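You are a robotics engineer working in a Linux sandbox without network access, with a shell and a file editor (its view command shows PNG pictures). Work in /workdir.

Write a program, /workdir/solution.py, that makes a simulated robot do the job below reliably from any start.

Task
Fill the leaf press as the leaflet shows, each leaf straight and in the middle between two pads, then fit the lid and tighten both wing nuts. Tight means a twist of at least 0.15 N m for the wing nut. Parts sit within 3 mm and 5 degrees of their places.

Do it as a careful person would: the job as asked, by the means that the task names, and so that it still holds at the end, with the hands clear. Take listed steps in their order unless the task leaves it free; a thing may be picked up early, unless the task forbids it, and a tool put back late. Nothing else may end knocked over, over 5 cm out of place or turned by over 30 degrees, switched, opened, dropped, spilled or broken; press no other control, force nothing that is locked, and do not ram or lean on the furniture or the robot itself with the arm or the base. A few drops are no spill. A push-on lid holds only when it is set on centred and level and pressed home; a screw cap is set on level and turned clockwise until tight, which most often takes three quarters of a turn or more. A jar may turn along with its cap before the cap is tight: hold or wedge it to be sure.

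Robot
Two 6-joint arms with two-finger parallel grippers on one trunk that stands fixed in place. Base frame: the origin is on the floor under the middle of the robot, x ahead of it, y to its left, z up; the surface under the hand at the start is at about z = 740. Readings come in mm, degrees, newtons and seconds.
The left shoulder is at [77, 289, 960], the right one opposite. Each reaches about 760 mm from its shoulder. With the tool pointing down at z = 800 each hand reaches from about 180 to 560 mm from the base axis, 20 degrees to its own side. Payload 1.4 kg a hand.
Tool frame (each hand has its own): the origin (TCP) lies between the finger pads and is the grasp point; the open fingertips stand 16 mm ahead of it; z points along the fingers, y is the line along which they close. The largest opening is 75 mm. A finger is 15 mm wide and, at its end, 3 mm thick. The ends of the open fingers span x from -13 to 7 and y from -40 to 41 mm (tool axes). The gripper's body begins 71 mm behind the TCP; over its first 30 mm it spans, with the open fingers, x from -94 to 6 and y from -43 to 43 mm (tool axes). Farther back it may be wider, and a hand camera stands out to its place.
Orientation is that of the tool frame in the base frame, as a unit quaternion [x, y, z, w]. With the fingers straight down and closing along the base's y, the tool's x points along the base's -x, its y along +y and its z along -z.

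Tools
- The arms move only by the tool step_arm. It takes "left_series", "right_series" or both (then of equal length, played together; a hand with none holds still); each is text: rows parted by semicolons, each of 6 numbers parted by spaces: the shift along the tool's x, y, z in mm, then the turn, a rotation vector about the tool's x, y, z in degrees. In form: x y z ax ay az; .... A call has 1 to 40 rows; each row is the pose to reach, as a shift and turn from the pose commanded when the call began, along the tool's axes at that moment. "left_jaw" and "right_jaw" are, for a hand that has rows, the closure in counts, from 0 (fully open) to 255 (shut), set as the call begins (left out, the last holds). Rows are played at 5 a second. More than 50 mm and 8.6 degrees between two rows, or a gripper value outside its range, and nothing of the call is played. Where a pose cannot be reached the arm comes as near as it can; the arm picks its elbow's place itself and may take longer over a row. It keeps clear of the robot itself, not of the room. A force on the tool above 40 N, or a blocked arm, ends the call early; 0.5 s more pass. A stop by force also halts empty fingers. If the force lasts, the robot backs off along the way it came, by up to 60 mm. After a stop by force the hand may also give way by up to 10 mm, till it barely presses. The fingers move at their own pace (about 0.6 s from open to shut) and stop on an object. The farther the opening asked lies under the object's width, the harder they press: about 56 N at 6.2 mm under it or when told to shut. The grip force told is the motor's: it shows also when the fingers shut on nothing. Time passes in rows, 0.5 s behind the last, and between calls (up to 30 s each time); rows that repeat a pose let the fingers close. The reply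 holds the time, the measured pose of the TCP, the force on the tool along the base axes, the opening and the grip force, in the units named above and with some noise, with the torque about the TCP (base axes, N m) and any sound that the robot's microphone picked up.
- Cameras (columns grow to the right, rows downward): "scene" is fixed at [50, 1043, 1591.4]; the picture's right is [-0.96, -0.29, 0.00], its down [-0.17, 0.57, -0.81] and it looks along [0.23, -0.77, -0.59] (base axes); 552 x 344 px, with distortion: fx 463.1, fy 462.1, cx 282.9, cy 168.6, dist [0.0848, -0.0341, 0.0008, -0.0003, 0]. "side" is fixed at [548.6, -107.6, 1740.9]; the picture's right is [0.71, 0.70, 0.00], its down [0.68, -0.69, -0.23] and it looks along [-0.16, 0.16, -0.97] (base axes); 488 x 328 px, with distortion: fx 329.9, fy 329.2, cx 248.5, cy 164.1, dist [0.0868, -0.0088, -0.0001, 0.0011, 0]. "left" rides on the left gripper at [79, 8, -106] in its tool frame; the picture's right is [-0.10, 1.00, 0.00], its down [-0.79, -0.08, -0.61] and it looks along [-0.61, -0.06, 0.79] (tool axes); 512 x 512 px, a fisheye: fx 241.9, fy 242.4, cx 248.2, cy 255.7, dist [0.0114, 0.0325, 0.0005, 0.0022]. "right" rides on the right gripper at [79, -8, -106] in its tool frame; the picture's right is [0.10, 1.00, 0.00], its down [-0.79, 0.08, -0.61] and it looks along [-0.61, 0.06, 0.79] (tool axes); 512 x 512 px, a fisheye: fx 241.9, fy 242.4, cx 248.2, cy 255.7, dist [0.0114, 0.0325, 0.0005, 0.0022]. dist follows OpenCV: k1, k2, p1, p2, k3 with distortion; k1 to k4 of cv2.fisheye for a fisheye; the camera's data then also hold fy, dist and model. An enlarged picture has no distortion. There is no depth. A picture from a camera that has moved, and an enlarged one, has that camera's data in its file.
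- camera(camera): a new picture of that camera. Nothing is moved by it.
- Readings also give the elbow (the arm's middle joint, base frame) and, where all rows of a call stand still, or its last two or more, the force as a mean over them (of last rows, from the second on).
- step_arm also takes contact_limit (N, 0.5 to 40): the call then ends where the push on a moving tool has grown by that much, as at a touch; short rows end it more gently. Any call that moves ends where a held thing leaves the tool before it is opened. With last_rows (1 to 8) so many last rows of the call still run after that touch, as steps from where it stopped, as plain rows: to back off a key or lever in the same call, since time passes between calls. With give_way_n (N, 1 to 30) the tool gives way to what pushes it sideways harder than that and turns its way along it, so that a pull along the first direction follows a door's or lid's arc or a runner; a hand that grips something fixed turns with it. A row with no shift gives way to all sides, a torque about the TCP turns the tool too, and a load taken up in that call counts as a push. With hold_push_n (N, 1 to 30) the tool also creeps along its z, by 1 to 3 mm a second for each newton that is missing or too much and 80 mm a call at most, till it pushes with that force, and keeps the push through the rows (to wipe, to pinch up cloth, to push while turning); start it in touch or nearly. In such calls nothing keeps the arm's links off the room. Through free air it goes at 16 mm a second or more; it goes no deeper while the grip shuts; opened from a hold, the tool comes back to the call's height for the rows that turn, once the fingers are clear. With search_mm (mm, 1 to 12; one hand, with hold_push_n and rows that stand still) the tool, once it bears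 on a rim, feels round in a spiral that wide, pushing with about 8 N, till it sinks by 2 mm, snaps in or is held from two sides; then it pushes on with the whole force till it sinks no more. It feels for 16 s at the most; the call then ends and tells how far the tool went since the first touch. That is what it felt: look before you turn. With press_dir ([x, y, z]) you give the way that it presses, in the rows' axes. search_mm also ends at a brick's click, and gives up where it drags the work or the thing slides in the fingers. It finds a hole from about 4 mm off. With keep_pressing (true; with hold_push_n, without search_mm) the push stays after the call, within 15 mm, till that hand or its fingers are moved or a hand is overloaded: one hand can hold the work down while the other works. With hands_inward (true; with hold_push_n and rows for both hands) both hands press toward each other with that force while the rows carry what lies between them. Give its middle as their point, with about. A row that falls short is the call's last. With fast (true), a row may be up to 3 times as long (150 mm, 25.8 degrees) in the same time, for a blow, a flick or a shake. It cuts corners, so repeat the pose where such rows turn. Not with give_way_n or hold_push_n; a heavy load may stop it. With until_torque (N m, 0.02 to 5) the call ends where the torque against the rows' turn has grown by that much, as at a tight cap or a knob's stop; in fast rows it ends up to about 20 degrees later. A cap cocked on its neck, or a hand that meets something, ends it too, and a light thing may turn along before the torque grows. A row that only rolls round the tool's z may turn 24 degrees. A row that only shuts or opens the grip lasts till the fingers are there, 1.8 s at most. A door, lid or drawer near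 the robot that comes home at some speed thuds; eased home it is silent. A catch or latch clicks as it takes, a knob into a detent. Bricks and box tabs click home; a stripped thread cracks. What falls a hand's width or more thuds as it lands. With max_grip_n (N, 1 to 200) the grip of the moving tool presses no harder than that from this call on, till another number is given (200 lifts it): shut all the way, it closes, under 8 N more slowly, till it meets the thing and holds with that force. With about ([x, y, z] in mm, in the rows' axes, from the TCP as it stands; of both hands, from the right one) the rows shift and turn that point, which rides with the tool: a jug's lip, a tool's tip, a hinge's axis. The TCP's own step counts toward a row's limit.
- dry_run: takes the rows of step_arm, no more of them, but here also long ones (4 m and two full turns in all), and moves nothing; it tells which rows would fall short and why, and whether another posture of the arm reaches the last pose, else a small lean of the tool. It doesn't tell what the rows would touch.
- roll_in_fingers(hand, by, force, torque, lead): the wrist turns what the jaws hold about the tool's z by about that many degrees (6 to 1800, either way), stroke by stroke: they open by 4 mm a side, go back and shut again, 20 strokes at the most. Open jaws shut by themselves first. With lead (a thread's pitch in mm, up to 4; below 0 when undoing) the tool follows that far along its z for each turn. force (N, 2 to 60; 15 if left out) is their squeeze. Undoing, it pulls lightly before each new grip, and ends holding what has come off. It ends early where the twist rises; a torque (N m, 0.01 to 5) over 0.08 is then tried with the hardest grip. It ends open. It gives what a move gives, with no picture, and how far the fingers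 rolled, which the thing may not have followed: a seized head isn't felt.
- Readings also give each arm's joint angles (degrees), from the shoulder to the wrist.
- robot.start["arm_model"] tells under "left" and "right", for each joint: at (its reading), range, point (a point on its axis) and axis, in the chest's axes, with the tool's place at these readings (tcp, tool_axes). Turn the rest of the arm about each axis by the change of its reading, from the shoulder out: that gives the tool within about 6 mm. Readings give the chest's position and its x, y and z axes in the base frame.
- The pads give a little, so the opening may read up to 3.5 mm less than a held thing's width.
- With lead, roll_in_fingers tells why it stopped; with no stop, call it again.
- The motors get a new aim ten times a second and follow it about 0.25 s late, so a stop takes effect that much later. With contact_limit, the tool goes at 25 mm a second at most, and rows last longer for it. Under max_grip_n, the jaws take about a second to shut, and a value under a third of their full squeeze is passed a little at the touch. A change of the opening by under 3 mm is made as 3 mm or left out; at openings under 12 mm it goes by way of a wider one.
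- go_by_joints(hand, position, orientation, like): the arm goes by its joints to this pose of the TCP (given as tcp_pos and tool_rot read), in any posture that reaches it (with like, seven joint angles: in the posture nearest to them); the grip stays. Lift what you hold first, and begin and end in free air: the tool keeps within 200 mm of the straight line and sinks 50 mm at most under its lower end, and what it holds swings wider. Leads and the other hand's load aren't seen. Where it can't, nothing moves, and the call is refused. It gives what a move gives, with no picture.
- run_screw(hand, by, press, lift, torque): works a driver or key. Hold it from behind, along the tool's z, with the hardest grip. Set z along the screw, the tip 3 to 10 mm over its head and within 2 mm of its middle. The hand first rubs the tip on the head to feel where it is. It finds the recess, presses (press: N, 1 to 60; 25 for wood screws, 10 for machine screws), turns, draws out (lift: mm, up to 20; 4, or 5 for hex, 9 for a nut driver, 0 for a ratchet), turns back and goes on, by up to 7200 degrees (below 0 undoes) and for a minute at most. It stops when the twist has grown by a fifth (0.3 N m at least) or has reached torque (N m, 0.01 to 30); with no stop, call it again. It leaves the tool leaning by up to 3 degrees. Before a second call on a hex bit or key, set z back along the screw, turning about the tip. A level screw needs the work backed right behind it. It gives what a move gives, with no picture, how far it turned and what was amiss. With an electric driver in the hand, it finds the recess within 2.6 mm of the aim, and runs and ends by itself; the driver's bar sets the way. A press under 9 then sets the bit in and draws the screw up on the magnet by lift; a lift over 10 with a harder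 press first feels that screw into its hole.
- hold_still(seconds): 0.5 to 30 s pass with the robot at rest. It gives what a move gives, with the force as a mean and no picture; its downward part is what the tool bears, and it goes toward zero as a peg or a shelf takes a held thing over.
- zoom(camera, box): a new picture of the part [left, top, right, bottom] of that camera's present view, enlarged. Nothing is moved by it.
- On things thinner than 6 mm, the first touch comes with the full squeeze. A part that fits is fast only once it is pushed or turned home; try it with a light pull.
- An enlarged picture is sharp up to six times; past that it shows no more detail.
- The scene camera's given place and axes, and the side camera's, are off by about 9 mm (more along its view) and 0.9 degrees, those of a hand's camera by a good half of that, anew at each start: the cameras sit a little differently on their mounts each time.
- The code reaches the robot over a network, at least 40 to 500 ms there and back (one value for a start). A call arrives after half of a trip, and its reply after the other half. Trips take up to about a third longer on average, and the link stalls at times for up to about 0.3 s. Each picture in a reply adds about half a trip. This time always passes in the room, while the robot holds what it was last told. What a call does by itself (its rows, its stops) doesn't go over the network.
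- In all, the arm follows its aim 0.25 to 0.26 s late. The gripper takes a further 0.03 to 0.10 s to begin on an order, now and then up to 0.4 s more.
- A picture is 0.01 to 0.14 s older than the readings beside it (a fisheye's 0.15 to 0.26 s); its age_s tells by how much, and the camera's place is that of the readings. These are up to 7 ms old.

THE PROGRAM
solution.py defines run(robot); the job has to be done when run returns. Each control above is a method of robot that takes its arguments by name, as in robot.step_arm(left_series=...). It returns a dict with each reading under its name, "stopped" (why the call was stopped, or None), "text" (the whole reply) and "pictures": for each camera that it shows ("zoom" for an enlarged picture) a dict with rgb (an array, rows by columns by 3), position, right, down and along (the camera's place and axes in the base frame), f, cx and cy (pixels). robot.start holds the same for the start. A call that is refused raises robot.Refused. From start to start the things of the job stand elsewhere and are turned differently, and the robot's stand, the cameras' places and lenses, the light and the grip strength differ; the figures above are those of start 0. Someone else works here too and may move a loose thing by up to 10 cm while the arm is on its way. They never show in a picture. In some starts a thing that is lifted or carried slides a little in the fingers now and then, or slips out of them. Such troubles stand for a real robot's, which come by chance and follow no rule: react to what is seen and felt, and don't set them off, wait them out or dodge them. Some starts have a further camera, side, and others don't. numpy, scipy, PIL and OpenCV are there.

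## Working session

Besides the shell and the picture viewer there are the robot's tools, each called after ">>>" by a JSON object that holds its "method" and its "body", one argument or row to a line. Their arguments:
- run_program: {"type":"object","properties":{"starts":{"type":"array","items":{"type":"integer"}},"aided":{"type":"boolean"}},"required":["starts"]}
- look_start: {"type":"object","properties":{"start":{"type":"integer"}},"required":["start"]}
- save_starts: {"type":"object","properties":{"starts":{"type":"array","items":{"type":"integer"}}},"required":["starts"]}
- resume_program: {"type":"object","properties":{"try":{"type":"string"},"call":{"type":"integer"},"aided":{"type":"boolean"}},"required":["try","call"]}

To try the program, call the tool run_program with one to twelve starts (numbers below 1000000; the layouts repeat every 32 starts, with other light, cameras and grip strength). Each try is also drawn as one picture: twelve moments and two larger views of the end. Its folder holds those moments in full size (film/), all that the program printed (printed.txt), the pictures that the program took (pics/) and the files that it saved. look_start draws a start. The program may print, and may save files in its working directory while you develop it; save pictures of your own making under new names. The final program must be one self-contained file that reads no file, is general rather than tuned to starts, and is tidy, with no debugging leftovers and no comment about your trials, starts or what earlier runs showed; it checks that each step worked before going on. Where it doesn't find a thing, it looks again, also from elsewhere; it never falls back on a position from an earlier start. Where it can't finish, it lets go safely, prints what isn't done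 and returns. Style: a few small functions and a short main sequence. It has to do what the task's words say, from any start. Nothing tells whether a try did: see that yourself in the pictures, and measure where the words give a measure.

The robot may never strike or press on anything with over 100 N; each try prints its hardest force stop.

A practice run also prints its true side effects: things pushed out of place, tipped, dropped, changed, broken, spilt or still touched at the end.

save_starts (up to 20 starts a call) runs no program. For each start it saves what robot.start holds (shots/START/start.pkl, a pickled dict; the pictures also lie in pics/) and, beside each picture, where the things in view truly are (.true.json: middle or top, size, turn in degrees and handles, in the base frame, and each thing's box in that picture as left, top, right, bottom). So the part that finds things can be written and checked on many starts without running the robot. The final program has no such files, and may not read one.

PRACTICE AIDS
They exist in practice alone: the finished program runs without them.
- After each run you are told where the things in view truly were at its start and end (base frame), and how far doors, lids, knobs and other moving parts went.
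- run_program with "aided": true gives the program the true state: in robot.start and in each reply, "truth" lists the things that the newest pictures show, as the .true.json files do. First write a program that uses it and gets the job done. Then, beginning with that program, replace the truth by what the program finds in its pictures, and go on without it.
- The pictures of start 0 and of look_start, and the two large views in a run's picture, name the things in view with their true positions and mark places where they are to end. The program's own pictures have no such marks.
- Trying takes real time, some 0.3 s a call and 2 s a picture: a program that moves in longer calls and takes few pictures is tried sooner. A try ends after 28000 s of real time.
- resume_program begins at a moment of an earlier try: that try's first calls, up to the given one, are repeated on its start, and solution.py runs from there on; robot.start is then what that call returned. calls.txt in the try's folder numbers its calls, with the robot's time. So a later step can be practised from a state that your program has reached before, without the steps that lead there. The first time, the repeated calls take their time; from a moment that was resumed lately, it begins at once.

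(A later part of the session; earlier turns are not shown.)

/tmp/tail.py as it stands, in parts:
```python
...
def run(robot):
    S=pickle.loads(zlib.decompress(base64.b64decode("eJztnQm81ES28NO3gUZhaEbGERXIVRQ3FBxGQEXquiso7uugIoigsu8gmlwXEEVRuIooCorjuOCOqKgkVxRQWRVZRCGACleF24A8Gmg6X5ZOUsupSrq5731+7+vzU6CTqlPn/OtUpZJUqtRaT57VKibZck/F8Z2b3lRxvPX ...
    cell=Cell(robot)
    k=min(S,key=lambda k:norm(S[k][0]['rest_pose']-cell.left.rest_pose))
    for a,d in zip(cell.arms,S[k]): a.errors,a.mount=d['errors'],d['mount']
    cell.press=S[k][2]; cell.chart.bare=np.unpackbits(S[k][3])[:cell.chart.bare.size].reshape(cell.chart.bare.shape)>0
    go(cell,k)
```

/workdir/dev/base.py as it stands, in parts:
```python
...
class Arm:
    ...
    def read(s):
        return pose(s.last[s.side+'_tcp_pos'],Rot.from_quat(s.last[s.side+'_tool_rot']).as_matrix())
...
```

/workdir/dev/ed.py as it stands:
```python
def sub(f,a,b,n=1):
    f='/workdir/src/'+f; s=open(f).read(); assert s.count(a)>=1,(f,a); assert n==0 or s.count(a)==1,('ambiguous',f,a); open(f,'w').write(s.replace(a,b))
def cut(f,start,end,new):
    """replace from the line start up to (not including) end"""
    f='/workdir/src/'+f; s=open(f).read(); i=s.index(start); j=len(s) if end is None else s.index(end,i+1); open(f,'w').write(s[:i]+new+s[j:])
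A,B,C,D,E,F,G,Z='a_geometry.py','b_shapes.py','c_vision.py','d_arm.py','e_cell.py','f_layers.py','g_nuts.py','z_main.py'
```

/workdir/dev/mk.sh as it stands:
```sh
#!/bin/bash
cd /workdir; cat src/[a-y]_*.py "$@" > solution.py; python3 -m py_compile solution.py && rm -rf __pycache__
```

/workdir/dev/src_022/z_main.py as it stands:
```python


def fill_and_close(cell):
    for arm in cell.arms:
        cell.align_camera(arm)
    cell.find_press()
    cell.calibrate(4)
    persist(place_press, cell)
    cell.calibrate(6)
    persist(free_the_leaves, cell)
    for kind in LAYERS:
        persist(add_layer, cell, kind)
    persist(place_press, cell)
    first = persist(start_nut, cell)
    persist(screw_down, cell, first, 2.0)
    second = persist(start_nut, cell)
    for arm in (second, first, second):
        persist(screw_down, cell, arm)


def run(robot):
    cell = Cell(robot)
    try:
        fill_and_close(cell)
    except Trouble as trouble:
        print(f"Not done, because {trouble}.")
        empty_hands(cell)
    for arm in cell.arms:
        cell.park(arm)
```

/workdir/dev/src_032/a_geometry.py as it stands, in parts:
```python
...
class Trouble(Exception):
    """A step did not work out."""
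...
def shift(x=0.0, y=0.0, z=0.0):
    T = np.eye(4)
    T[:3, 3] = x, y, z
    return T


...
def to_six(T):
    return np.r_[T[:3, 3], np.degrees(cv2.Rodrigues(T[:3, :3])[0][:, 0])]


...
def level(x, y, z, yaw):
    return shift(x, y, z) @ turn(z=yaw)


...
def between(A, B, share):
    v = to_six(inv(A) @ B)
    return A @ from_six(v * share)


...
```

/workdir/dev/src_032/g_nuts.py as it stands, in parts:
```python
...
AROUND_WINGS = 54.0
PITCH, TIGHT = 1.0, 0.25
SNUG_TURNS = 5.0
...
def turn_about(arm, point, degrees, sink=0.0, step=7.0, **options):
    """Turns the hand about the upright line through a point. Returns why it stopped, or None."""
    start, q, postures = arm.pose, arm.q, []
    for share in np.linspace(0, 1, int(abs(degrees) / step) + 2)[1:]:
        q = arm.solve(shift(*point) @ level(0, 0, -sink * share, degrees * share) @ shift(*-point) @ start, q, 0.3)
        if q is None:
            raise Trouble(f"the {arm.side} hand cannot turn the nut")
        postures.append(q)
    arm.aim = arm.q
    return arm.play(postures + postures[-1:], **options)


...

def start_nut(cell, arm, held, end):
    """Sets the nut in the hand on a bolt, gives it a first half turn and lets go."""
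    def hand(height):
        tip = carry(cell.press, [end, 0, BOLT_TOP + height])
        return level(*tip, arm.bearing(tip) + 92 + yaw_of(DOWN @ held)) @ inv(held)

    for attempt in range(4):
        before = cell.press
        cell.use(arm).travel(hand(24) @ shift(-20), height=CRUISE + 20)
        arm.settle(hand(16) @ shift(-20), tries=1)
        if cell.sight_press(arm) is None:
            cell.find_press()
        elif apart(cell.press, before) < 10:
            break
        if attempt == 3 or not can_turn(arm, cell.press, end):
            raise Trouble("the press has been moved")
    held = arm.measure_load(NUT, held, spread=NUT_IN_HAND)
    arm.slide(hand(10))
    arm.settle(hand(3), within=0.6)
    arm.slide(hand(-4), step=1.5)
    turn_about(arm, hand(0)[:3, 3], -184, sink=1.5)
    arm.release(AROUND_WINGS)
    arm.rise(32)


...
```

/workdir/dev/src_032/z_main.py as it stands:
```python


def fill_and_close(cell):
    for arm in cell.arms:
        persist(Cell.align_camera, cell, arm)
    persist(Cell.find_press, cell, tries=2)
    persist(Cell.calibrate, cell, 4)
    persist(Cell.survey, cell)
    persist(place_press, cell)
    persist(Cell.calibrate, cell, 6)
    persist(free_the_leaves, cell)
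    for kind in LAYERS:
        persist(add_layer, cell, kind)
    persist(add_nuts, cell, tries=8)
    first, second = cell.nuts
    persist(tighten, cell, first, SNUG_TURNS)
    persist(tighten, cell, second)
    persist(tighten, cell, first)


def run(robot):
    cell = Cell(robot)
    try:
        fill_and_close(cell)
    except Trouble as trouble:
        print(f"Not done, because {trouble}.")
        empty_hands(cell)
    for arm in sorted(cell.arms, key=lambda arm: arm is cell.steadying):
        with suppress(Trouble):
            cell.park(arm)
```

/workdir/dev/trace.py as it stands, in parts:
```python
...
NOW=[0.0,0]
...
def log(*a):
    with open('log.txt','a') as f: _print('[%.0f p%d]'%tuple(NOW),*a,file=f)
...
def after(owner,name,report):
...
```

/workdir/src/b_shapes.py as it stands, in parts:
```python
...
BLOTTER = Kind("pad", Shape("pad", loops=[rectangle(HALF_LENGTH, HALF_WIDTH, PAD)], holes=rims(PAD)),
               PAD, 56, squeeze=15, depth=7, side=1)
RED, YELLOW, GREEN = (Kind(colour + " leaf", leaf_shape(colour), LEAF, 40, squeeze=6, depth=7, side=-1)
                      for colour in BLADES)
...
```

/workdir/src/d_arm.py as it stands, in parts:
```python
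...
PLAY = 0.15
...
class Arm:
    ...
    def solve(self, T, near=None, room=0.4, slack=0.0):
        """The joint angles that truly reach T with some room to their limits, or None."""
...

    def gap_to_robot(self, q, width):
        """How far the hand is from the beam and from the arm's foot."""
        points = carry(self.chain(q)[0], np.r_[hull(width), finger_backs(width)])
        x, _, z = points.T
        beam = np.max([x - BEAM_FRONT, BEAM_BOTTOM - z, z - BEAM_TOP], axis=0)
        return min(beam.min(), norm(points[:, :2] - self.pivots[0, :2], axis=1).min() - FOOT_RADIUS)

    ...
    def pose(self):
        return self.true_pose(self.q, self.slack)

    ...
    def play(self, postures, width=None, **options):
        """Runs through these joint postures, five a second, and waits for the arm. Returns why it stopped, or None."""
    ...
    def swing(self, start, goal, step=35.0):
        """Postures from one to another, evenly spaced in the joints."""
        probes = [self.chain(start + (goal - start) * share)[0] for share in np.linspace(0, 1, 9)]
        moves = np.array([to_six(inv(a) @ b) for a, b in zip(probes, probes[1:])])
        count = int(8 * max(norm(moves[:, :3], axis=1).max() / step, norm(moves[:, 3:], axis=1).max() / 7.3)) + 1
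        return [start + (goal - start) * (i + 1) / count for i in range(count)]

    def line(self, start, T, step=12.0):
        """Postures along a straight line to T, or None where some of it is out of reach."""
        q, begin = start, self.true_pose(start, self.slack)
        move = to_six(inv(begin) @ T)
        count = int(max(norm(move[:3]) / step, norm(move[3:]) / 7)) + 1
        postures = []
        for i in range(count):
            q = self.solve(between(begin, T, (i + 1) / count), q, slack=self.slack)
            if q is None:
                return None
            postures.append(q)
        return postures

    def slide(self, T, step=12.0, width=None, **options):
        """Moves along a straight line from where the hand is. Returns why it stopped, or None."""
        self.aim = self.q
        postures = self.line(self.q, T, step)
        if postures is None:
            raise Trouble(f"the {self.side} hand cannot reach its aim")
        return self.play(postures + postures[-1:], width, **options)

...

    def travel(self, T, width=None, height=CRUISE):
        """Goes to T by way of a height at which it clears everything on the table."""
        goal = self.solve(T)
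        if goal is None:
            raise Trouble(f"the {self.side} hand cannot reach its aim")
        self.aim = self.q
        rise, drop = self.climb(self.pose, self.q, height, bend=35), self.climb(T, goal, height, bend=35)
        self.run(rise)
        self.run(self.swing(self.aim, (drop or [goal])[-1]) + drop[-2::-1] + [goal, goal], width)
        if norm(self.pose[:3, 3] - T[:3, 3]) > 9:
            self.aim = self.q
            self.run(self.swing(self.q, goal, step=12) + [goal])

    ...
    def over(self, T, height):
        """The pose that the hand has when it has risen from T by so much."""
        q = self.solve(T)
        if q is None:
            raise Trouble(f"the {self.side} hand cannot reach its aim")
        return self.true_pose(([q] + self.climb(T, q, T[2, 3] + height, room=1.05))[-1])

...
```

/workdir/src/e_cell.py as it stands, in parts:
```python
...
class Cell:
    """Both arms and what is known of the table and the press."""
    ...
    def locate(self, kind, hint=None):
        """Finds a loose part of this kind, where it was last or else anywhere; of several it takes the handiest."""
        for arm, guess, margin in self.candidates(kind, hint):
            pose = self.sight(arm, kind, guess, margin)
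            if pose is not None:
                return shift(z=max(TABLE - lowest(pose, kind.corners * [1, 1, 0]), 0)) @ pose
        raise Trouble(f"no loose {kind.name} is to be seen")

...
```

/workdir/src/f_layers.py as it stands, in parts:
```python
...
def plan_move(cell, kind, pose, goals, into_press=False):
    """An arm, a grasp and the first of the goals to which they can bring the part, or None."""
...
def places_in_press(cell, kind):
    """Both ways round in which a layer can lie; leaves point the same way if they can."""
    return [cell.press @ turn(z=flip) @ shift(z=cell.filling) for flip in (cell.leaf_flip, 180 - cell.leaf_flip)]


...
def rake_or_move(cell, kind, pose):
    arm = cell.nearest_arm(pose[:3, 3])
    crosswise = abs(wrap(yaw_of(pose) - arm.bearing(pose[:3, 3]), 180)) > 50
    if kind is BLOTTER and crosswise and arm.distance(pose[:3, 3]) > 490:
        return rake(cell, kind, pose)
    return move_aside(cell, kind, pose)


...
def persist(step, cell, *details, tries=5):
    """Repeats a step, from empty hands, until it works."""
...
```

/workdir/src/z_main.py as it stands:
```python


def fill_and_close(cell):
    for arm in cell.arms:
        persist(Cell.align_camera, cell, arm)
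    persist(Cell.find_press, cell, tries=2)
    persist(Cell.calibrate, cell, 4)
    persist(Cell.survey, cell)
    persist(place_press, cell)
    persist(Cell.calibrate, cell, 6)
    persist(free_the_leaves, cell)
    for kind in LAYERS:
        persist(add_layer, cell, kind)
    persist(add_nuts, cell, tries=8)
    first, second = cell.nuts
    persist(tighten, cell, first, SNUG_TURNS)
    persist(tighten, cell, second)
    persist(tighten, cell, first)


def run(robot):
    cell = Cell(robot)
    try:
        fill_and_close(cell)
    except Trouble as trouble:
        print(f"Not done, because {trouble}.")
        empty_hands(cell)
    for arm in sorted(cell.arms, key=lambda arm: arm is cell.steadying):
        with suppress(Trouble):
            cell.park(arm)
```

```bash
cd /workdir && for s in 35 44 45; do echo == $s; grep -vE "\] X" runs/036_start$s/log.txt | head -40 | grep -E "sight_press|nut|measure_load" | cut -c1-220; done; echo; for s in 29 35 37 44 45 49; do echo == $s; grep -E "sight_nut|grip_nut|measure_load.*w1[0-9]\.|sight_upright" runs/032_start$s/log.txt | head -14| cut -c1-170; done
```

```text
== 35
[3 p2] sight_press left (444.3 160.1 742.0 y23.7 t0.0) top(446.3 158.7 742.9 y22.0 t0.2) s0.72 post1.00
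[35 p10] sight_press left (447.2 157.7 742.0 y23.6 t0.0) top(445.3 158.1 742.8 y23.6 t0.3) s0.96 post0.99
[45 p11] sight_press right (442.5 157.1 742.0 y23.2 t0.0) top(449.1 162.1 745.8 y22.9 t1.7) s0.93 post0.92
[68 p12] sight_press right (321.1 -113.3 742.0 y89.0 t0.0) top(317.1 -114.0 740.9 y89.9 t1.1) s0.96 post0.96
[74 p14] sight_nut left [313.82   9.09] -> None
[74 p15] sight_nut left [323.65  60.52] -> None
[74 p16] sight_nut left [363.12   1.85] -> None
[74 p17] sight_nut left [361.78  56.  ] -> None
[74 p18] sight_nut left [558.86 170.69] -> (561.0 162.2 742.9 y125.2 t1.7)
[86 p19] sight_nut left [561.21 162.03] -> (564.4 155.8 741.6 y123.1 t0.6)
[99 p19] grip_nut left rel-180 tilt20 w13.9
[111 p20] sight_nut left [472.01 179.15] -> (469.9 180.6 745.3 y163.7 t2.2)
[113 p21] sight_nut left [470.28 180.46] -> (469.6 181.2 744.1 y163.5 t1.1)
[125 p21] grip_nut left rel-180 tilt0 w13.9
[125 p22] measure_load [-2.92 -0.08 -0.52  1.15  0.95  0.1 ] w13.9 s1.00 r0.09 post0.00 hole0.00
[132 p23] sight_press left MISSED top(328.7 -115.2 744.5 y90.0 t0.6) s0.70 post0.95
[132 p24] measure_load [-0.59 -0.02 -1.04 -0.66 -0.02 -0.44] w13.9 s0.78 r0.30 post0.00 hole0.00
[222 p31] sight_press left (329.1 -113.4 742.2 y89.4 t0.0) top(329.0 -116.2 744.1 y89.3 t0.6) s0.70 post0.94
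[222 p32] measure_load [-0.35  0.06  0.62  0.14  8.21 -0.36] w13.9 s0.75 r0.32 post0.00 hole0.00
[393 p41] sight_press left MISSED top(353.9 -114.5 734.5 y91.6 t5.4) s0.25 post0.23
[393 p42] TROUBLE in measure_load : the left hand does not hold the part as it should
== 44
[5 p2] sight_press left (370.7 109.2 742.0 y130.5 t0.0) top(374.4 117.6 742.0 y136.4 t0.2) s1.00 post1.00
[32 p10] sight_press left (371.0 108.3 742.0 y130.6 t0.0) top(371.2 107.8 741.7 y130.6 t0.1) s0.94 post0.92
[36 p11] sight_press left (371.3 107.1 742.0 y130.5 t0.0) top(371.8 107.0 742.0 y130.5 t0.2) s0.93 post0.94
[55 p12] sight_press left (278.5 45.8 742.2 y89.8 t0.0) top(279.6 43.3 743.2 y89.8 t0.5) s0.92 post0.87
[57 p14] sight_nut left [ 320.7  -119.44] -> None
[57 p15] sight_nut left [337.57 -67.63] -> None
[57 p16] sight_nut left [484.54  89.7 ] -> (484.7 90.2 742.3 y65.5 t0.4)
[65 p17] sight_nut left [484.67  90.17] -> (484.9 92.6 744.3 y65.6 t0.7)
[74 p17] grip_nut left rel0 tilt0 w13.9
[74 p18] measure_load [ 0.2  -0.18  0.75 -0.97 -0.66 -0.14] w13.9 s1.00 r0.08 post0.00 hole0.00
[80 p19] sight_press left (272.5 42.4 741.7 y89.8 t0.0) top(267.0 47.4 737.3 y89.7 t0.2) s0.89 post0.84
[80 p20] measure_load [ 0.2  -0.13 -0.31 -0.3   0.3  -0.01] w13.9 s1.00 r0.08 post0.00 hole0.00
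[160 p27] sight_press left MISSED top(282.8 59.2 757.3 y87.3 t2.7) s0.12 post0.27
[160 p28] measure_load [-0.37  0.21  2.38  0.68 -0.37 17.05] w13.4 s0.99 r0.07 post0.00 hole0.00
[300 p37] sight_press left (294.6 66.5 751.0 y104.4 t0.0) top(304.1 63.8 760.2 y105.0 t3.6) s0.87 post0.84
[300 p38] measure_load [-1.05  0.36  5.67 -0.16 -2.59  0.99] w13.3 s0.99 r0.06 post0.00 hole0.00
[372 p43] sight_press left MISSED top(301.8 84.9 764.8 y99.3 t4.7) s0.15 post0.39
[372 p44] measure_load [-0.09  0.11  1.72  1.67 -0.6   1.28] w13.4 s1.00 r0.06 post0.00 hole0.00
[393 p46] sight_press left MISSED top(301.7 84.2 761.5 y100.1 t5.8) s0.13 post0.32
[393 p47] measure_load [ 0.39 -0.13 -0.57  0.18 -0.33  0.13] w13.4 s0.99 r0.06 post0.00 hole0.00
[421 p49] sight_press left MISSED top(303.2 82.8 765.1 y99.0 t4.9) s0.17 post0.38
[421 p50] measure_load [ 0.11 -0.04 -0.18 -0.01 -0.14 -0.01] w13.4 s0.99 r0.07 post0.00 hole0.00
[445 p52] sight_press left MISSED top(303.3 83.0 765.1 y99.7 t6.0) s0.18 post0.43
[445 p53] measure_load [-0.01  0.    0.01 -0.04 -0.06 -0.04] w13.4 s0.99 r0.07 post0.00 hole0.00
== 45
[7 p2] sight_press left MISSED top(562.6 19.0 750.4 y177.1 t12.3) s0.53 post0.10
[7 p3] sight_press left (385.6 152.3 742.0 y149.0 t0.0) top(389.6 152.3 741.0 y149.1 t0.4) s0.99 post0.99
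[37 p11] sight_press left (384.7 151.9 742.0 y148.9 t0.0) top(385.8 151.7 742.4 y148.8 t0.2) s0.94 post0.96
[40 p12] sight_press left (383.3 151.5 741.9 y148.8 t0.0) top(384.3 151.1 741.5 y148.8 t0.1) s0.95 post0.94
[61 p13] sight_press left (312.4 120.8 742.0 y89.5 t0.0) top(311.0 120.5 741.5 y90.0 t0.6) s0.96 post0.96
[63 p15] sight_nut left [354.22 -41.83] -> None
[63 p16] sight_nut left [485.24 261.24] -> (485.5 260.4 740.7 y120.2 t0.3)
[68 p17] sight_nut left [485.5  260.38] -> (484.3 260.2 741.1 y120.1 t1.2)
[80 p17] grip_nut left rel-180 tilt0 w14.1
[80 p18] measure_load [ 0.42  0.3   2.06  0.82 -0.27 -0.17] w14.1 s0.94 r0.18 post0.00 hole0.00
[89 p19] sight_press left (314.8 120.1 741.6 y89.3 t0.0) top(310.4 122.2 738.9 y89.3 t0.3) s0.87 post0.80
[89 p20] measure_load [0.31 0.23 0.42 0.89 0.02 0.04] w14.1 s0.94 r0.21 post0.00 hole0.00
[188 p27] sight_press left MISSED top(325.0 141.6 748.4 y93.2 t6.7) s0.18 post0.47
[188 p28] measure_load [-0.88 -0.19  1.26 -0.47 -0.02 16.78] w13.4 s1.00 r0.07 post0.00 hole0.00
[338 p37] sight_press left MISSED top(332.6 143.0 751.7 y98.9 t1.3) s0.11 post0.28
[338 p38] measure_load [ 0.73 -0.19  4.52 -0.64  1.22  1.4 ] w13.4 s1.00 r0.08 post0.00 hole0.00
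[416 p43] sight_press left MISSED top(338.4 143.6 748.7 y103.0 t2.0) s0.11 post0.24
[416 p44] measure_load [-0.26 -0.02 -0.33 -0.53  0.96  0.38] w13.4 s1.00 r0.09 post0.00 hole0.00
[443 p46] sight_press left MISSED top(342.0 142.6 747.9 y104.9 t6.6) s0.13 post0.39
[443 p47] measure_load [ 0.03 -0.09  0.09  0.07 -0.44  0.07] w13.4 s0.99 r0.09 post0.00 hole0.00
[468 p49] sight_press left MISSED top(343.9 145.4 746.4 y105.5 t4.6) s0.17 post0.45
[468 p50] measure_load [ 0.    0.01 -0.01  0.13 -0.22 -0.03] w13.4 s0.99 r0.09 post0.00 hole0.00
[494 p52] sight_press left MISSED top(307.6 135.2 744.0 y79.2 t1.2) s0.09 post0.23
[494 p53] measure_load [ 0.1  -0.03  0.11 -0.07 -0.13 -0.06] w13.4 s0.99 r0.09 post0.00 hole0.00

== 29
[706 p136] sight_nut left [589.65 101.62] -> (591.4 109.2 741.1 y76.5 t0.7)
[710 p137] sight_nut left [591.31 109.24] -> (592.5 111.0 740.9 y75.4 t0.5)
[724 p137] grip_nut left rel-90 tilt20 w37.7
[737 p138] sight_nut left [462.51 149.04] -> (462.6 151.9 739.6 y69.3 t0.2)
[742 p139] sight_nut left [462.58 151.93] -> (461.7 152.0 740.3 y69.6 t1.2)
[754 p139] grip_nut left rel0 tilt0 w13.9
[754 p140] measure_load [-0.79 -0.91  1.08 -0.81 -0.42 -0.04] w13.9 s1.00 r0.07 post0.00 hole0.00
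[760 p142] measure_load [-0.47 -0.05  0.61 -0.23  0.11 -0.01] w13.9 s1.00 r0.08 post0.00 hole0.00
[784 p144] TROUBLE in sight_upright_nut : a wing nut is not on its bolt
[790 p146] TROUBLE in sight_upright_nut : a wing nut is not on its bolt
[796 p148] TROUBLE in sight_upright_nut : a wing nut is not on its bolt
[805 p150] sight_nut left [401.23 152.48] -> (405.2 144.4 752.2 y171.2 t115.3)
[809 p151] sight_nut left [406.54 153.32] -> (403.4 145.0 751.2 y171.0 t115.3)
[821 p151] grip_nut left rel-180 tilt0 w11.8
== 35
[784 p154] sight_nut left [ 265.55 -134.91] -> None
[784 p155] sight_nut left [560.22 169.11] -> None
[784 p156] sight_nut left [612.81 222.19] -> (608.0 219.8 743.1 y58.1 t1.3)
[792 p157] sight_nut left [608.17 219.92] -> (606.4 220.2 734.1 y58.5 t0.5)
[805 p157] grip_nut left rel-90 tilt20 w37.7
[818 p158] sight_nut left [480.67 219.71] -> (481.3 221.3 738.7 y79.5 t0.6)
[824 p159] sight_nut left [481.32 221.44] -> (482.0 220.7 740.4 y79.9 t1.1)
[834 p159] grip_nut left rel0 tilt0 w13.9
[834 p160] measure_load [-0.86 -0.46  0.89 -1.15 -0.09  0.23] w13.9 s0.99 r0.14 post0.00 hole0.00
[841 p162] measure_load [ 0.38  0.05 -0.62  0.03 -0.2   0.12] w13.9 s0.95 r0.17 post0.00 hole0.00
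[868 p164] sight_upright_nut left (314.9 -43.9 799.2 y36.3 t0.0) off [ 1.8 -0.7  3. ] s0.97
[874 p166] sight_nut left [401.66  -2.97] -> None
[878 p168] sight_nut left [336.75  37.  ] -> None
[878 p169] sight_nut left [559.4  157.56] -> (560.2 157.7 740.4 y121.7 t1.5)
== 37
[763 p144] sight_nut left [499.38  79.  ] -> (498.8 93.8 741.5 y80.7 t0.5)
[771 p145] sight_nut left [498.7   93.82] -> (499.0 92.4 742.2 y81.0 t1.1)
[786 p145] grip_nut left rel0 tilt0 w13.9
[786 p146] measure_load [-1.49 -1.21  2.67  0.21  0.25  0.09] w13.9 s0.93 r0.14 post0.00 hole0.00
[793 p148] measure_load [-0.4   0.01  0.58 -0.28  0.15 -0.16] w13.9 s0.79 r0.25 post0.00 hole0.00
[824 p150] sight_upright_nut left (331.2 145.7 797.9 y59.2 t0.0) off [0.9 0.4 1.7] s0.98
[828 p152] sight_nut left [608.6  241.73] -> (604.6 234.5 753.9 y159.6 t115.3)
[834 p153] sight_nut left [607.82 243.01] -> (610.7 234.4 754.6 y160.2 t115.4)
[848 p153] grip_nut left rel-180 tilt20 w12.2
[864 p154] sight_nut left [483.75 230.22] -> (480.0 224.4 753.0 y-145.5 t114.5)
[870 p155] sight_nut left [474.96 231.95] -> (476.0 224.0 747.5 y-145.2 t116.1)
[881 p155] grip_nut left rel89 tilt47 w37.5
[900 p156] sight_nut left [480.37 211.78] -> (485.3 217.8 742.8 y-179.0 t1.5)
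[904 p157] sight_nut left [485.52 217.77] -> (485.1 217.9 741.9 y1.2 t1.2)
== 44
[634 p136] sight_nut left [495.26 108.65] -> (494.8 108.7 742.3 y71.6 t0.5)
[639 p137] sight_nut left [494.73 108.68] -> None
[639 p137] grip_nut left rel0 tilt0 MOVED
[646 p138] sight_nut left [494.73 108.68] -> None
[650 p140] sight_nut left [515.38   0.28] -> (523.8 -13.6 757.8 y159.9 t116.2)
[654 p141] sight_nut left [526.95  -5.19] -> (525.8 -17.7 755.3 y160.5 t116.4)
[671 p141] grip_nut left rel-180 tilt20 w11.0
[683 p142] sight_nut left [411.58  47.09] -> (414.7 46.1 753.3 y143.4 t115.9)
[685 p143] sight_nut left [420.13  53.34] -> (414.6 45.5 753.3 y143.4 t115.9)
[699 p143] grip_nut left rel-180 tilt0 w13.4
[713 p144] sight_nut left [408.39  47.78] -> (410.6 47.9 752.7 y148.1 t115.9)
[718 p145] sight_nut left [415.41  55.5 ] -> (409.4 50.2 751.1 y147.5 t116.3)
[726 p145] grip_nut left rel90 tilt47 w37.4
[743 p146] sight_nut left [383.21  44.7 ] -> (389.7 48.5 743.9 y127.8 t1.2)
== 45
[724 p144] sight_nut left [490.77 260.84] -> (490.4 260.4 740.9 y121.0 t0.3)
[728 p145] sight_nut left [490.38 260.46] -> (487.7 262.7 740.8 y121.1 t1.4)
[742 p145] grip_nut left rel-180 tilt0 w13.8
[742 p146] measure_load [ 0.51  1.    2.38  1.71 -0.03  0.34] w13.8 s0.99 r0.13 post0.00 hole0.00
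[751 p148] measure_load [ 0.66  0.03  0.93  0.46 -0.07  0.09] w13.8 s0.96 r0.16 post0.00 hole0.00
[776 p150] sight_upright_nut left (312.1 187.6 797.3 y65.6 t0.0) off [0.6 0.  1.1] s0.97
[782 p152] sight_nut left [404.82 -42.64] -> None
[782 p153] sight_nut left [609.97 250.23] -> (609.6 249.8 740.0 y86.4 t0.8)
[788 p154] sight_nut left [609.77 249.93] -> (607.0 250.4 742.0 y85.7 t0.7)
[800 p154] grip_nut left rel-90 tilt20 w37.8
[812 p155] sight_nut left [472.63 190.5 ] -> (473.5 190.4 739.9 y75.4 t0.8)
[817 p156] sight_nut left [473.35 190.41] -> (472.1 189.8 741.0 y75.5 t1.2)
[829 p156] grip_nut left rel0 tilt0 w13.8
[829 p157] measure_load [-0.23 -1.4   2.13 -0.62  0.4  -0.  ] w13.8 s0.95 r0.18 post0.00 hole0.00
== 49
[851 p148] sight_nut left [ 337.62 -117.62] -> None
[851 p149] sight_nut left [ 441.6  -150.86] -> None
[851 p150] sight_nut left [523.81  99.33] -> (522.6 88.7 741.8 y96.6 t0.6)
[863 p151] sight_nut left [522.71  88.63] -> (523.8 86.3 742.5 y96.5 t1.1)
[873 p151] grip_nut left rel0 tilt0 w14.0
[873 p152] measure_load [ 0.43  0.52 -1.17 -0.27 -0.28  0.44] w14.0 s1.00 r0.08 post0.00 hole0.00
[880 p154] measure_load [ 0.05 -0.09 -0.21 -0.11 -0.07  0.05] w14.0 s1.00 r0.08 post0.00 hole0.00
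[899 p156] sight_upright_nut left (374.0 80.5 797.6 y54.6 t0.0) off [1.2 0.2 1.4] s0.95
[904 p158] sight_nut left [ 359.24 -170.  ] -> None
[904 p159] sight_nut left [ 602.93 -118.07] -> None
[904 p160] sight_nut left [617.44 366.96] -> None
[904 p161] sight_nut left [657.79 370.11] -> None
[904 p162] sight_nut left [666.59 448.94] -> None
[904 p163] sight_nut left [714.8 448.5] -> None
```

```bash
cd /workdir
cat > /tmp/e1.py <<'E'
exec(open('/workdir/dev/ed.py').read())
sub(D,'''    def gap_to_robot(''','''    def posture(self, T, near=None, room=0.4, slack=0.0):
        """The same for a pose that has to be reached."""
        q = self.solve(T, near, room, slack)
        if q is None:
            raise Trouble(f"the {self.side} hand cannot reach its aim")
        return q

    def gap_to_robot(''')
cut(D,'''    def line(self''','''    def travel(''','''    def slide(self, T, step=12.0):
        """Moves along a straight line from where the hand is."""
        begin, postures = self.pose, [self.q]
        move = to_six(inv(begin) @ T)
        for share in np.linspace(0, 1, int(max(norm(move[:3]) / step, norm(move[3:]) / 7)) + 2)[1:]:
            postures.append(self.posture(between(begin, T, share), postures[-1], slack=self.slack))
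        self.aim = self.q
        self.play(postures[1:] + postures[-1:])

    def settle(self, T, within=0.8, tries=5):
        """Comes down to T in free air, again and again from the same side, until the hand is there."""
        goal = self.posture(T, self.q, slack=-PLAY)
        above = self.posture(shift(z=5) @ T, goal, room=0.1, slack=-PLAY)
        run_up = np.r_[-0.45, (np.sign(above - goal) * np.maximum(abs(above - goal), 0.45))[1:]]
        approach = [goal + run_up * share for share in (1, 0.7, 0.45, 0.27, 0.14, 0.05, 0, 0)]
        for attempt in range(tries):
            self.aim = self.q if attempt == 0 else (self.aim + self.q) / 2
            self.run(self.swing(self.q, approach[0], step=12) + approach)
            self.slack = -PLAY
            if norm(to_six(inv(T) @ self.pose) * [1, 1, 0.6, 0.4, 0.4, 1]) < within:
                break

    def land(self, T):
        """Goes on down from T until something holds the hand up, and eases off. Returns the height it got to."""
        self.settle(T, within=0.7, tries=3)
        for depth in np.arange(3, 18, 1.5):
            self.run([self.posture(shift(z=-depth) @ T, self.aim, slack=self.slack)] * 2)
            if self.pose[2, 3] > T[2, 3] - depth + 3.2:
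                break
        height = self.pose[2, 3]
        self.run([(self.aim + 2 * self.q) / 3])
        return height

''')
sub(D,'''        goal = self.solve(T)
        if goal is None:
            raise Trouble(f"the {self.side} hand cannot reach its aim")
        self.aim = self.q
''','''        goal = self.posture(T)
        self.aim = self.q
''')
sub(D,'''        q = self.solve(T)
        if q is None:
            raise Trouble(f"the {self.side} hand cannot reach its aim")
        return self.true_pose''','''        q = self.posture(T)
        return self.true_pose''')
sub(G,'''        q = arm.solve(shift(*point) @ level(0, 0, -sink * share, degrees * share) @ shift(*-point) @ start, q, 0.3)
        if q is None:
            raise Trouble(f"the {arm.side} hand cannot turn the nut")
''','''        q = arm.posture(shift(*point) @ level(0, 0, -sink * share, degrees * share) @ shift(*-point) @ start, q, 0.3)
''')
sub(G,'''def start_nut(''','''def seat_nut(arm, hand, held):
    """Sets the nut in the hand into the start of the thread, for which the hand should be about at this pose.

    A first touch with the nut's rim tells how high the tip is, and so how far along its line of sight the camera
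    misjudged the nut. On the thread the nut sits lower than that.
    """
    on_rim = arm.land(hand @ shift(0, 4.5, -7))
    sight = held[:3, 3] - arm.mount[:3, 3]
    hand = hand @ shift(*sight / sight[2] * (hand[2, 3] - on_rim))
    for x, y in SEATING_TRIES:
        if arm.land(hand @ shift(x, y, -3.5)) < on_rim - 1:
            break


def start_nut(''')
sub(G,'''    arm.slide(hand(10))
    arm.settle(hand(3), within=0.6)
    arm.slide(hand(-4), step=1.5)
    turn_about(arm, hand(0)[:3, 3], -184, sink=1.5)
''','''    seat_nut(arm, hand(0), held)
    turn_about(arm, (arm.pose @ held)[:3, 3], -184, sink=2.5)
''')
sub(G,'''PITCH, TIGHT =''','''SEATING_TRIES = [(0, 0), (2.4, 0), (-2.4, 0), (0, -2.4), (0, 2.2), (4.4, -1), (-4.4, -1), (0, 0)]
PITCH, TIGHT =''')
E
python3 /tmp/e1.py; grep -n "\.slide(\|\.line(" src/*.py dev/trace.py | grep -E "width|=\s*arm.slide|return|if |line"; cat >> dev/trace.py <<'E'
after(Arm,'land',lambda r,arm,T:f'{arm.side} from {T[2,3]:.1f} got {r:.1f} lateral {(inv(T)@arm.pose)[:2,3].round(1)} F{arm.force}')
after(G,'seat_nut',lambda r,arm,hand,held:f'{arm.side} at {(inv(hand)@arm.pose)[:3,3].round(1)}')
E
```

```text
(no output)
```

```bash
cd /workdir && cat > /tmp/exp.py <<'E'
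def tr(cell,tag):
    R=cell.left.robot; r=R.camera(camera='side' if 'side' in R.start['pictures'] else 'scene'); NOW[1]+=1
    log('X',tag,[(t['name'][:5],t['centre'],t.get('yaw')) for t in r['truth'] if (t['centre'][0]<330 or 'nut' in t['name'] or 'base' in t['name'] or 'rest' in t['name'])])
after(G,'land' if 0 else 'seat_nut',lambda r,arm,*a:tr(CELL0[0],'seated'))
CELL0=[0]
def run(robot):
    cell=CELL0[0]=Cell(robot)
    for arm in cell.arms: persist(Cell.align_camera, cell, arm)
    persist(Cell.find_press, cell, tries=2)
    persist(Cell.calibrate, cell, 4)
    persist(Cell.survey, cell)
    persist(place_press, cell)
    persist(Cell.calibrate, cell, 6)
    tr(cell,'begin')
    R=cell.left.robot
    for kind,name in ((BLOTTER,'blotting pad'),(GREEN,'green salal leaf')):
        ts=sorted([t for t in R.start['truth'] if t['name']==name],key=lambda t:t['centre'][0])
        if ts and ts[0]['centre'][0]<250:
            try:
                t=ts[0]; hint=level(*t['centre'][:2],752,t['yaw'])
                pose=cell.locate(kind,hint); log('X plan',plan_move(cell,kind,pose,places_in_press(cell,kind),True) is not None)
                hint=rake_or_move(cell,kind,pose); tr(cell,'nudged')
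                pose=cell.locate(kind,hint); log('X plan',plan_move(cell,kind,pose,places_in_press(cell,kind),True) is not None)
            except Trouble as e: log('X trouble',e)
    persist(add_nuts,cell,tries=3); tr(cell,'end')
E
dev/mk.sh dev/trace.py src/z_main.py /tmp/exp.py
```

```text
(no output)
```

>>> {"method": "run_program", "body": {
  "starts": [9,19,21,4],
  "aided": true
}}

```text
start 9: the program ran to its end; ended at 533 s after 280 calls; force stops 0; side effects: none; picture: runs/037_start9/film.png
truly, at the start (base frame, mm): press base middle [373.0, 223.0, 769.0], turned 144.0 degrees; blotting pad middle [219.0, 402.0, 754.0], turned -86.0 degrees; red oak leaf middle [305.0, -34.0, 753.0], turned -89.0 degrees; blotting pad middle [304.0, 407.0, 754.0], turned -86.0 degrees; yellow beech leaf middle [390.0, -32.0, 753.0], turned -89.0 degrees; blotting pad middle [389.0, 413.0, 754.0], turned -86.0 degrees; green salal leaf middle [220.0, -36.0, 753.0], turned -89.0 degrees; blotting pad middle [474.0, 418.0, 754.0], turned -86.0 degrees; press lid middle [468.0, 16.0, 756.0], turned -102.0 degrees; wing nut middle [521.0, 236.0, 750.0], turned -108.0 degrees; wing nut middle [523.0, 139.0, 750.0], turned -71.0 degrees; leaf rest middle [348.0, -33.0, 746.0], turned -89.0 degrees; pad rest middle [347.0, 410.0, 746.0], turned -86.0 degrees; leaf press leaflet middle [693.0, 196.0, 873.0], turned -94.0 degrees
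truly, at the end (base frame, mm): press base middle [282.0, 124.0, 769.0], turned 68.0 degrees; blotting pad middle [219.0, 402.0, 754.0], turned -86.0 degrees; red oak leaf middle [305.0, -34.0, 753.0], turned -89.0 degrees; blotting pad middle [304.0, 407.0, 754.0], turned -86.0 degrees; yellow beech leaf middle [390.0, -32.0, 753.0], turned -89.0 degrees; blotting pad middle [389.0, 413.0, 754.0], turned -86.0 degrees; green salal leaf middle [266.0, -34.0, 753.0], turned -89.0 degrees; blotting pad middle [474.0, 418.0, 754.0], turned -86.0 degrees; press lid middle [468.0, 16.0, 756.0], turned -102.0 degrees; wing nut middle [258.0, 63.0, 806.0], turned 41.0 degrees; wing nut middle [307.0, 186.0, 806.0], turned -116.0 degrees; leaf rest middle [348.0, -33.0, 746.0], turned -89.0 degrees; blue t-shirt middle [448.0, -469.0, 742.0], its own corners (two of the hem, then the upper outer ends) [[196.0, -336.0, 742.0], [242.0, -666.0, 742.0], [597.0, -703.0, 743.0], [527.0, -203.0, 743.0]], the middle of its top edge [649.0, -441.0, 742.0], 100% lying open; pad rest middle [347.0, 410.0, 746.0], turned -86.0 degrees; leaf press leaflet middle [693.0, 196.0, 873.0], turned -94.0 degrees

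start 19: the program ran to its end; ended at 472 s after 259 calls; force stops 0; side effects: none; picture: runs/037_start19/film.png
truly, at the start (base frame, mm): press base middle [342.0, 132.0, 769.0], turned 97.0 degrees; blotting pad middle [228.0, 391.0, 754.0], turned -86.0 degrees; red oak leaf middle [308.0, -47.0, 753.0], turned -92.0 degrees; blotting pad middle [313.0, 397.0, 754.0], turned -86.0 degrees; yellow beech leaf middle [393.0, -50.0, 753.0], turned -92.0 degrees; blotting pad middle [397.0, 404.0, 754.0], turned -86.0 degrees; green salal leaf middle [223.0, -43.0, 753.0], turned -92.0 degrees; blotting pad middle [482.0, 410.0, 754.0], turned -86.0 degrees; press lid middle [463.0, -88.0, 757.0], turned 77.0 degrees; wing nut middle [478.0, 209.0, 750.0], turned -83.0 degrees; wing nut middle [450.0, 87.0, 750.0], turned -94.0 degrees; leaf rest middle [351.0, -48.0, 746.0], turned -92.0 degrees; pad rest middle [355.0, 400.0, 746.0], turned -86.0 degrees; leaf press leaflet middle [687.0, 198.0, 873.0], turned -79.0 degrees; blue t-shirt middle [448.0, -469.0, 742.0], its own corners (two of the hem, then the upper outer ends) [[196.0, -336.0, 742.0], [242.0, -666.0, 742.0], [597.0, -703.0, 743.0], [527.0, -203.0, 743.0]], the middle of its top edge [649.0, -441.0, 742.0], 100% lying open
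truly, at the end (base frame, mm): press base middle [294.0, 121.0, 769.0], turned 70.0 degrees; blotting pad middle [228.0, 391.0, 754.0], turned -86.0 degrees; red oak leaf middle [308.0, -47.0, 753.0], turned -92.0 degrees; blotting pad middle [313.0, 397.0, 754.0], turned -86.0 degrees; yellow beech leaf middle [393.0, -50.0, 753.0], turned -92.0 degrees; blotting pad middle [397.0, 404.0, 754.0], turned -86.0 degrees; green salal leaf middle [223.0, -43.0, 753.0], turned -92.0 degrees; blotting pad middle [482.0, 410.0, 754.0], turned -86.0 degrees; press lid middle [463.0, -88.0, 757.0], turned 77.0 degrees; wing nut middle [272.0, 59.0, 806.0], turned 38.0 degrees; wing nut middle [317.0, 183.0, 806.0], turned 67.0 degrees; leaf rest middle [351.0, -48.0, 746.0], turned -92.0 degrees; blue t-shirt middle [448.0, -469.0, 742.0], its own corners (two of the hem, then the upper outer ends) [[196.0, -336.0, 742.0], [242.0, -666.0, 742.0], [597.0, -703.0, 743.0], [527.0, -203.0, 743.0]], the middle of its top edge [649.0, -441.0, 742.0], 100% lying open; pad rest middle [355.0, 400.0, 746.0], turned -86.0 degrees; leaf press leaflet middle [687.0, 198.0, 873.0], turned -79.0 degrees

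start 21: the program ran to its end; ended at 659 s after 363 calls; force stops 0; side effects: none; picture: runs/037_start21/film.png
truly, at the start (base frame, mm): press base middle [310.0, 99.0, 769.0], turned 20.0 degrees; blotting pad middle [222.0, 331.0, 754.0], turned -82.0 degrees; red oak leaf middle [313.0, -120.0, 753.0], turned -83.0 degrees; blotting pad middle [307.0, 343.0, 754.0], turned -82.0 degrees; yellow beech leaf middle [397.0, -110.0, 753.0], turned -83.0 degrees; blotting pad middle [391.0, 355.0, 754.0], turned -82.0 degrees; green salal leaf middle [228.0, -131.0, 753.0], turned -83.0 degrees; blotting pad middle [475.0, 367.0, 754.0], turned -82.0 degrees; press lid middle [481.0, -99.0, 758.0], turned -83.0 degrees; wing nut middle [485.0, 223.0, 746.0], turned 21.0 degrees; wing nut middle [477.0, 129.0, 746.0], turned 101.0 degrees; leaf rest middle [355.0, -115.0, 746.0], turned -83.0 degrees; pad rest middle [349.0, 349.0, 746.0], turned -82.0 degrees; leaf press leaflet middle [684.0, 172.0, 873.0], turned -88.0 degrees
truly, at the end (base frame, mm): press base middle [314.0, 58.0, 769.0], turned 78.0 degrees; blotting pad middle [222.0, 331.0, 754.0], turned -82.0 degrees; red oak leaf middle [313.0, -120.0, 753.0], turned -83.0 degrees; blotting pad middle [307.0, 343.0, 754.0], turned -82.0 degrees; yellow beech leaf middle [397.0, -110.0, 753.0], turned -83.0 degrees; blotting pad middle [391.0, 355.0, 754.0], turned -82.0 degrees; green salal leaf middle [272.0, -124.0, 753.0], turned -80.0 degrees; blotting pad middle [475.0, 367.0, 754.0], turned -82.0 degrees; press lid middle [481.0, -99.0, 758.0], turned -83.0 degrees; wing nut middle [328.0, 122.0, 806.0], turned 55.0 degrees; wing nut middle [301.0, -7.0, 806.0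], turned -6.0 degrees; leaf rest middle [355.0, -115.0, 746.0], turned -83.0 degrees; blue t-shirt middle [448.0, -519.0, 742.0], its own corners (two of the hem, then the upper outer ends) [[196.0, -386.0, 742.0], [242.0, -716.0, 742.0], [597.0, -753.0, 743.0], [527.0, -253.0, 743.0]], the middle of its top edge [649.0, -491.0, 742.0], 100% lying open; pad rest middle [349.0, 349.0, 746.0], turned -82.0 degrees; leaf press leaflet middle [684.0, 172.0, 873.0], turned -88.0 degrees

start 4: the program ran to its end; ended at 444 s after 216 calls; force stops 0; side effects: none; picture: runs/037_start4/film.png
truly, at the start (base frame, mm): press base middle [470.0, -49.0, 769.0], turned -144.0 degrees; blotting pad middle [376.0, 194.0, 754.0], turned -86.0 degrees; red oak leaf middle [460.0, -207.0, 753.0], turned -90.0 degrees; blotting pad middle [461.0, 199.0, 754.0], turned -86.0 degrees; yellow beech leaf middle [545.0, -208.0, 753.0], turned -90.0 degrees; blotting pad middle [545.0, 205.0, 754.0], turned -86.0 degrees; green salal leaf middle [375.0, -207.0, 753.0], turned -90.0 degrees; blotting pad middle [630.0, 210.0, 754.0], turned -86.0 degrees; press lid middle [630.0, -208.0, 758.0], turned -90.0 degrees; wing nut middle [504.0, 72.0, 750.0], turned -89.0 degrees; wing nut middle [628.0, -50.0, 750.0], turned -59.0 degrees; oak tray middle [425.0, 540.0, 751.0], turned -90.0 degrees; leaf rest middle [503.0, -207.0, 746.0], turned -90.0 degrees; pad rest middle [503.0, 202.0, 746.0], turned -86.0 degrees; twin vase middle [607.0, 550.0, 789.0], turned -90.0 degrees
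truly, at the end (base frame, mm): press base middle [374.0, -14.0, 769.0], turned -110.0 degrees; blotting pad middle [376.0, 194.0, 754.0], turned -86.0 degrees; red oak leaf middle [460.0, -207.0, 753.0], turned -90.0 degrees; blotting pad middle [461.0, 199.0, 754.0], turned -86.0 degrees; yellow beech leaf middle [545.0, -208.0, 753.0], turned -90.0 degrees; blotting pad middle [545.0, 205.0, 754.0], turned -86.0 degrees; green salal leaf middle [375.0, -207.0, 753.0], turned -90.0 degrees; blotting pad middle [630.0, 210.0, 754.0], turned -86.0 degrees; press lid middle [630.0, -208.0, 758.0], turned -90.0 degrees; wing nut middle [396.0, 48.0, 806.0], turned -133.0 degrees; wing nut middle [352.0, -76.0, 806.0], turned -53.0 degrees; leaf rest middle [503.0, -207.0, 746.0], turned -90.0 degrees; oak tray middle [425.0, 540.0, 751.0], turned -90.0 degrees; pad rest middle [503.0, 202.0, 746.0], turned -86.0 degrees; twin vase middle [607.0, 550.0, 789.0], turned -90.0 degrees; leaf press leaflet middle [793.0, 24.0, 873.0], turned -88.0 degrees
```

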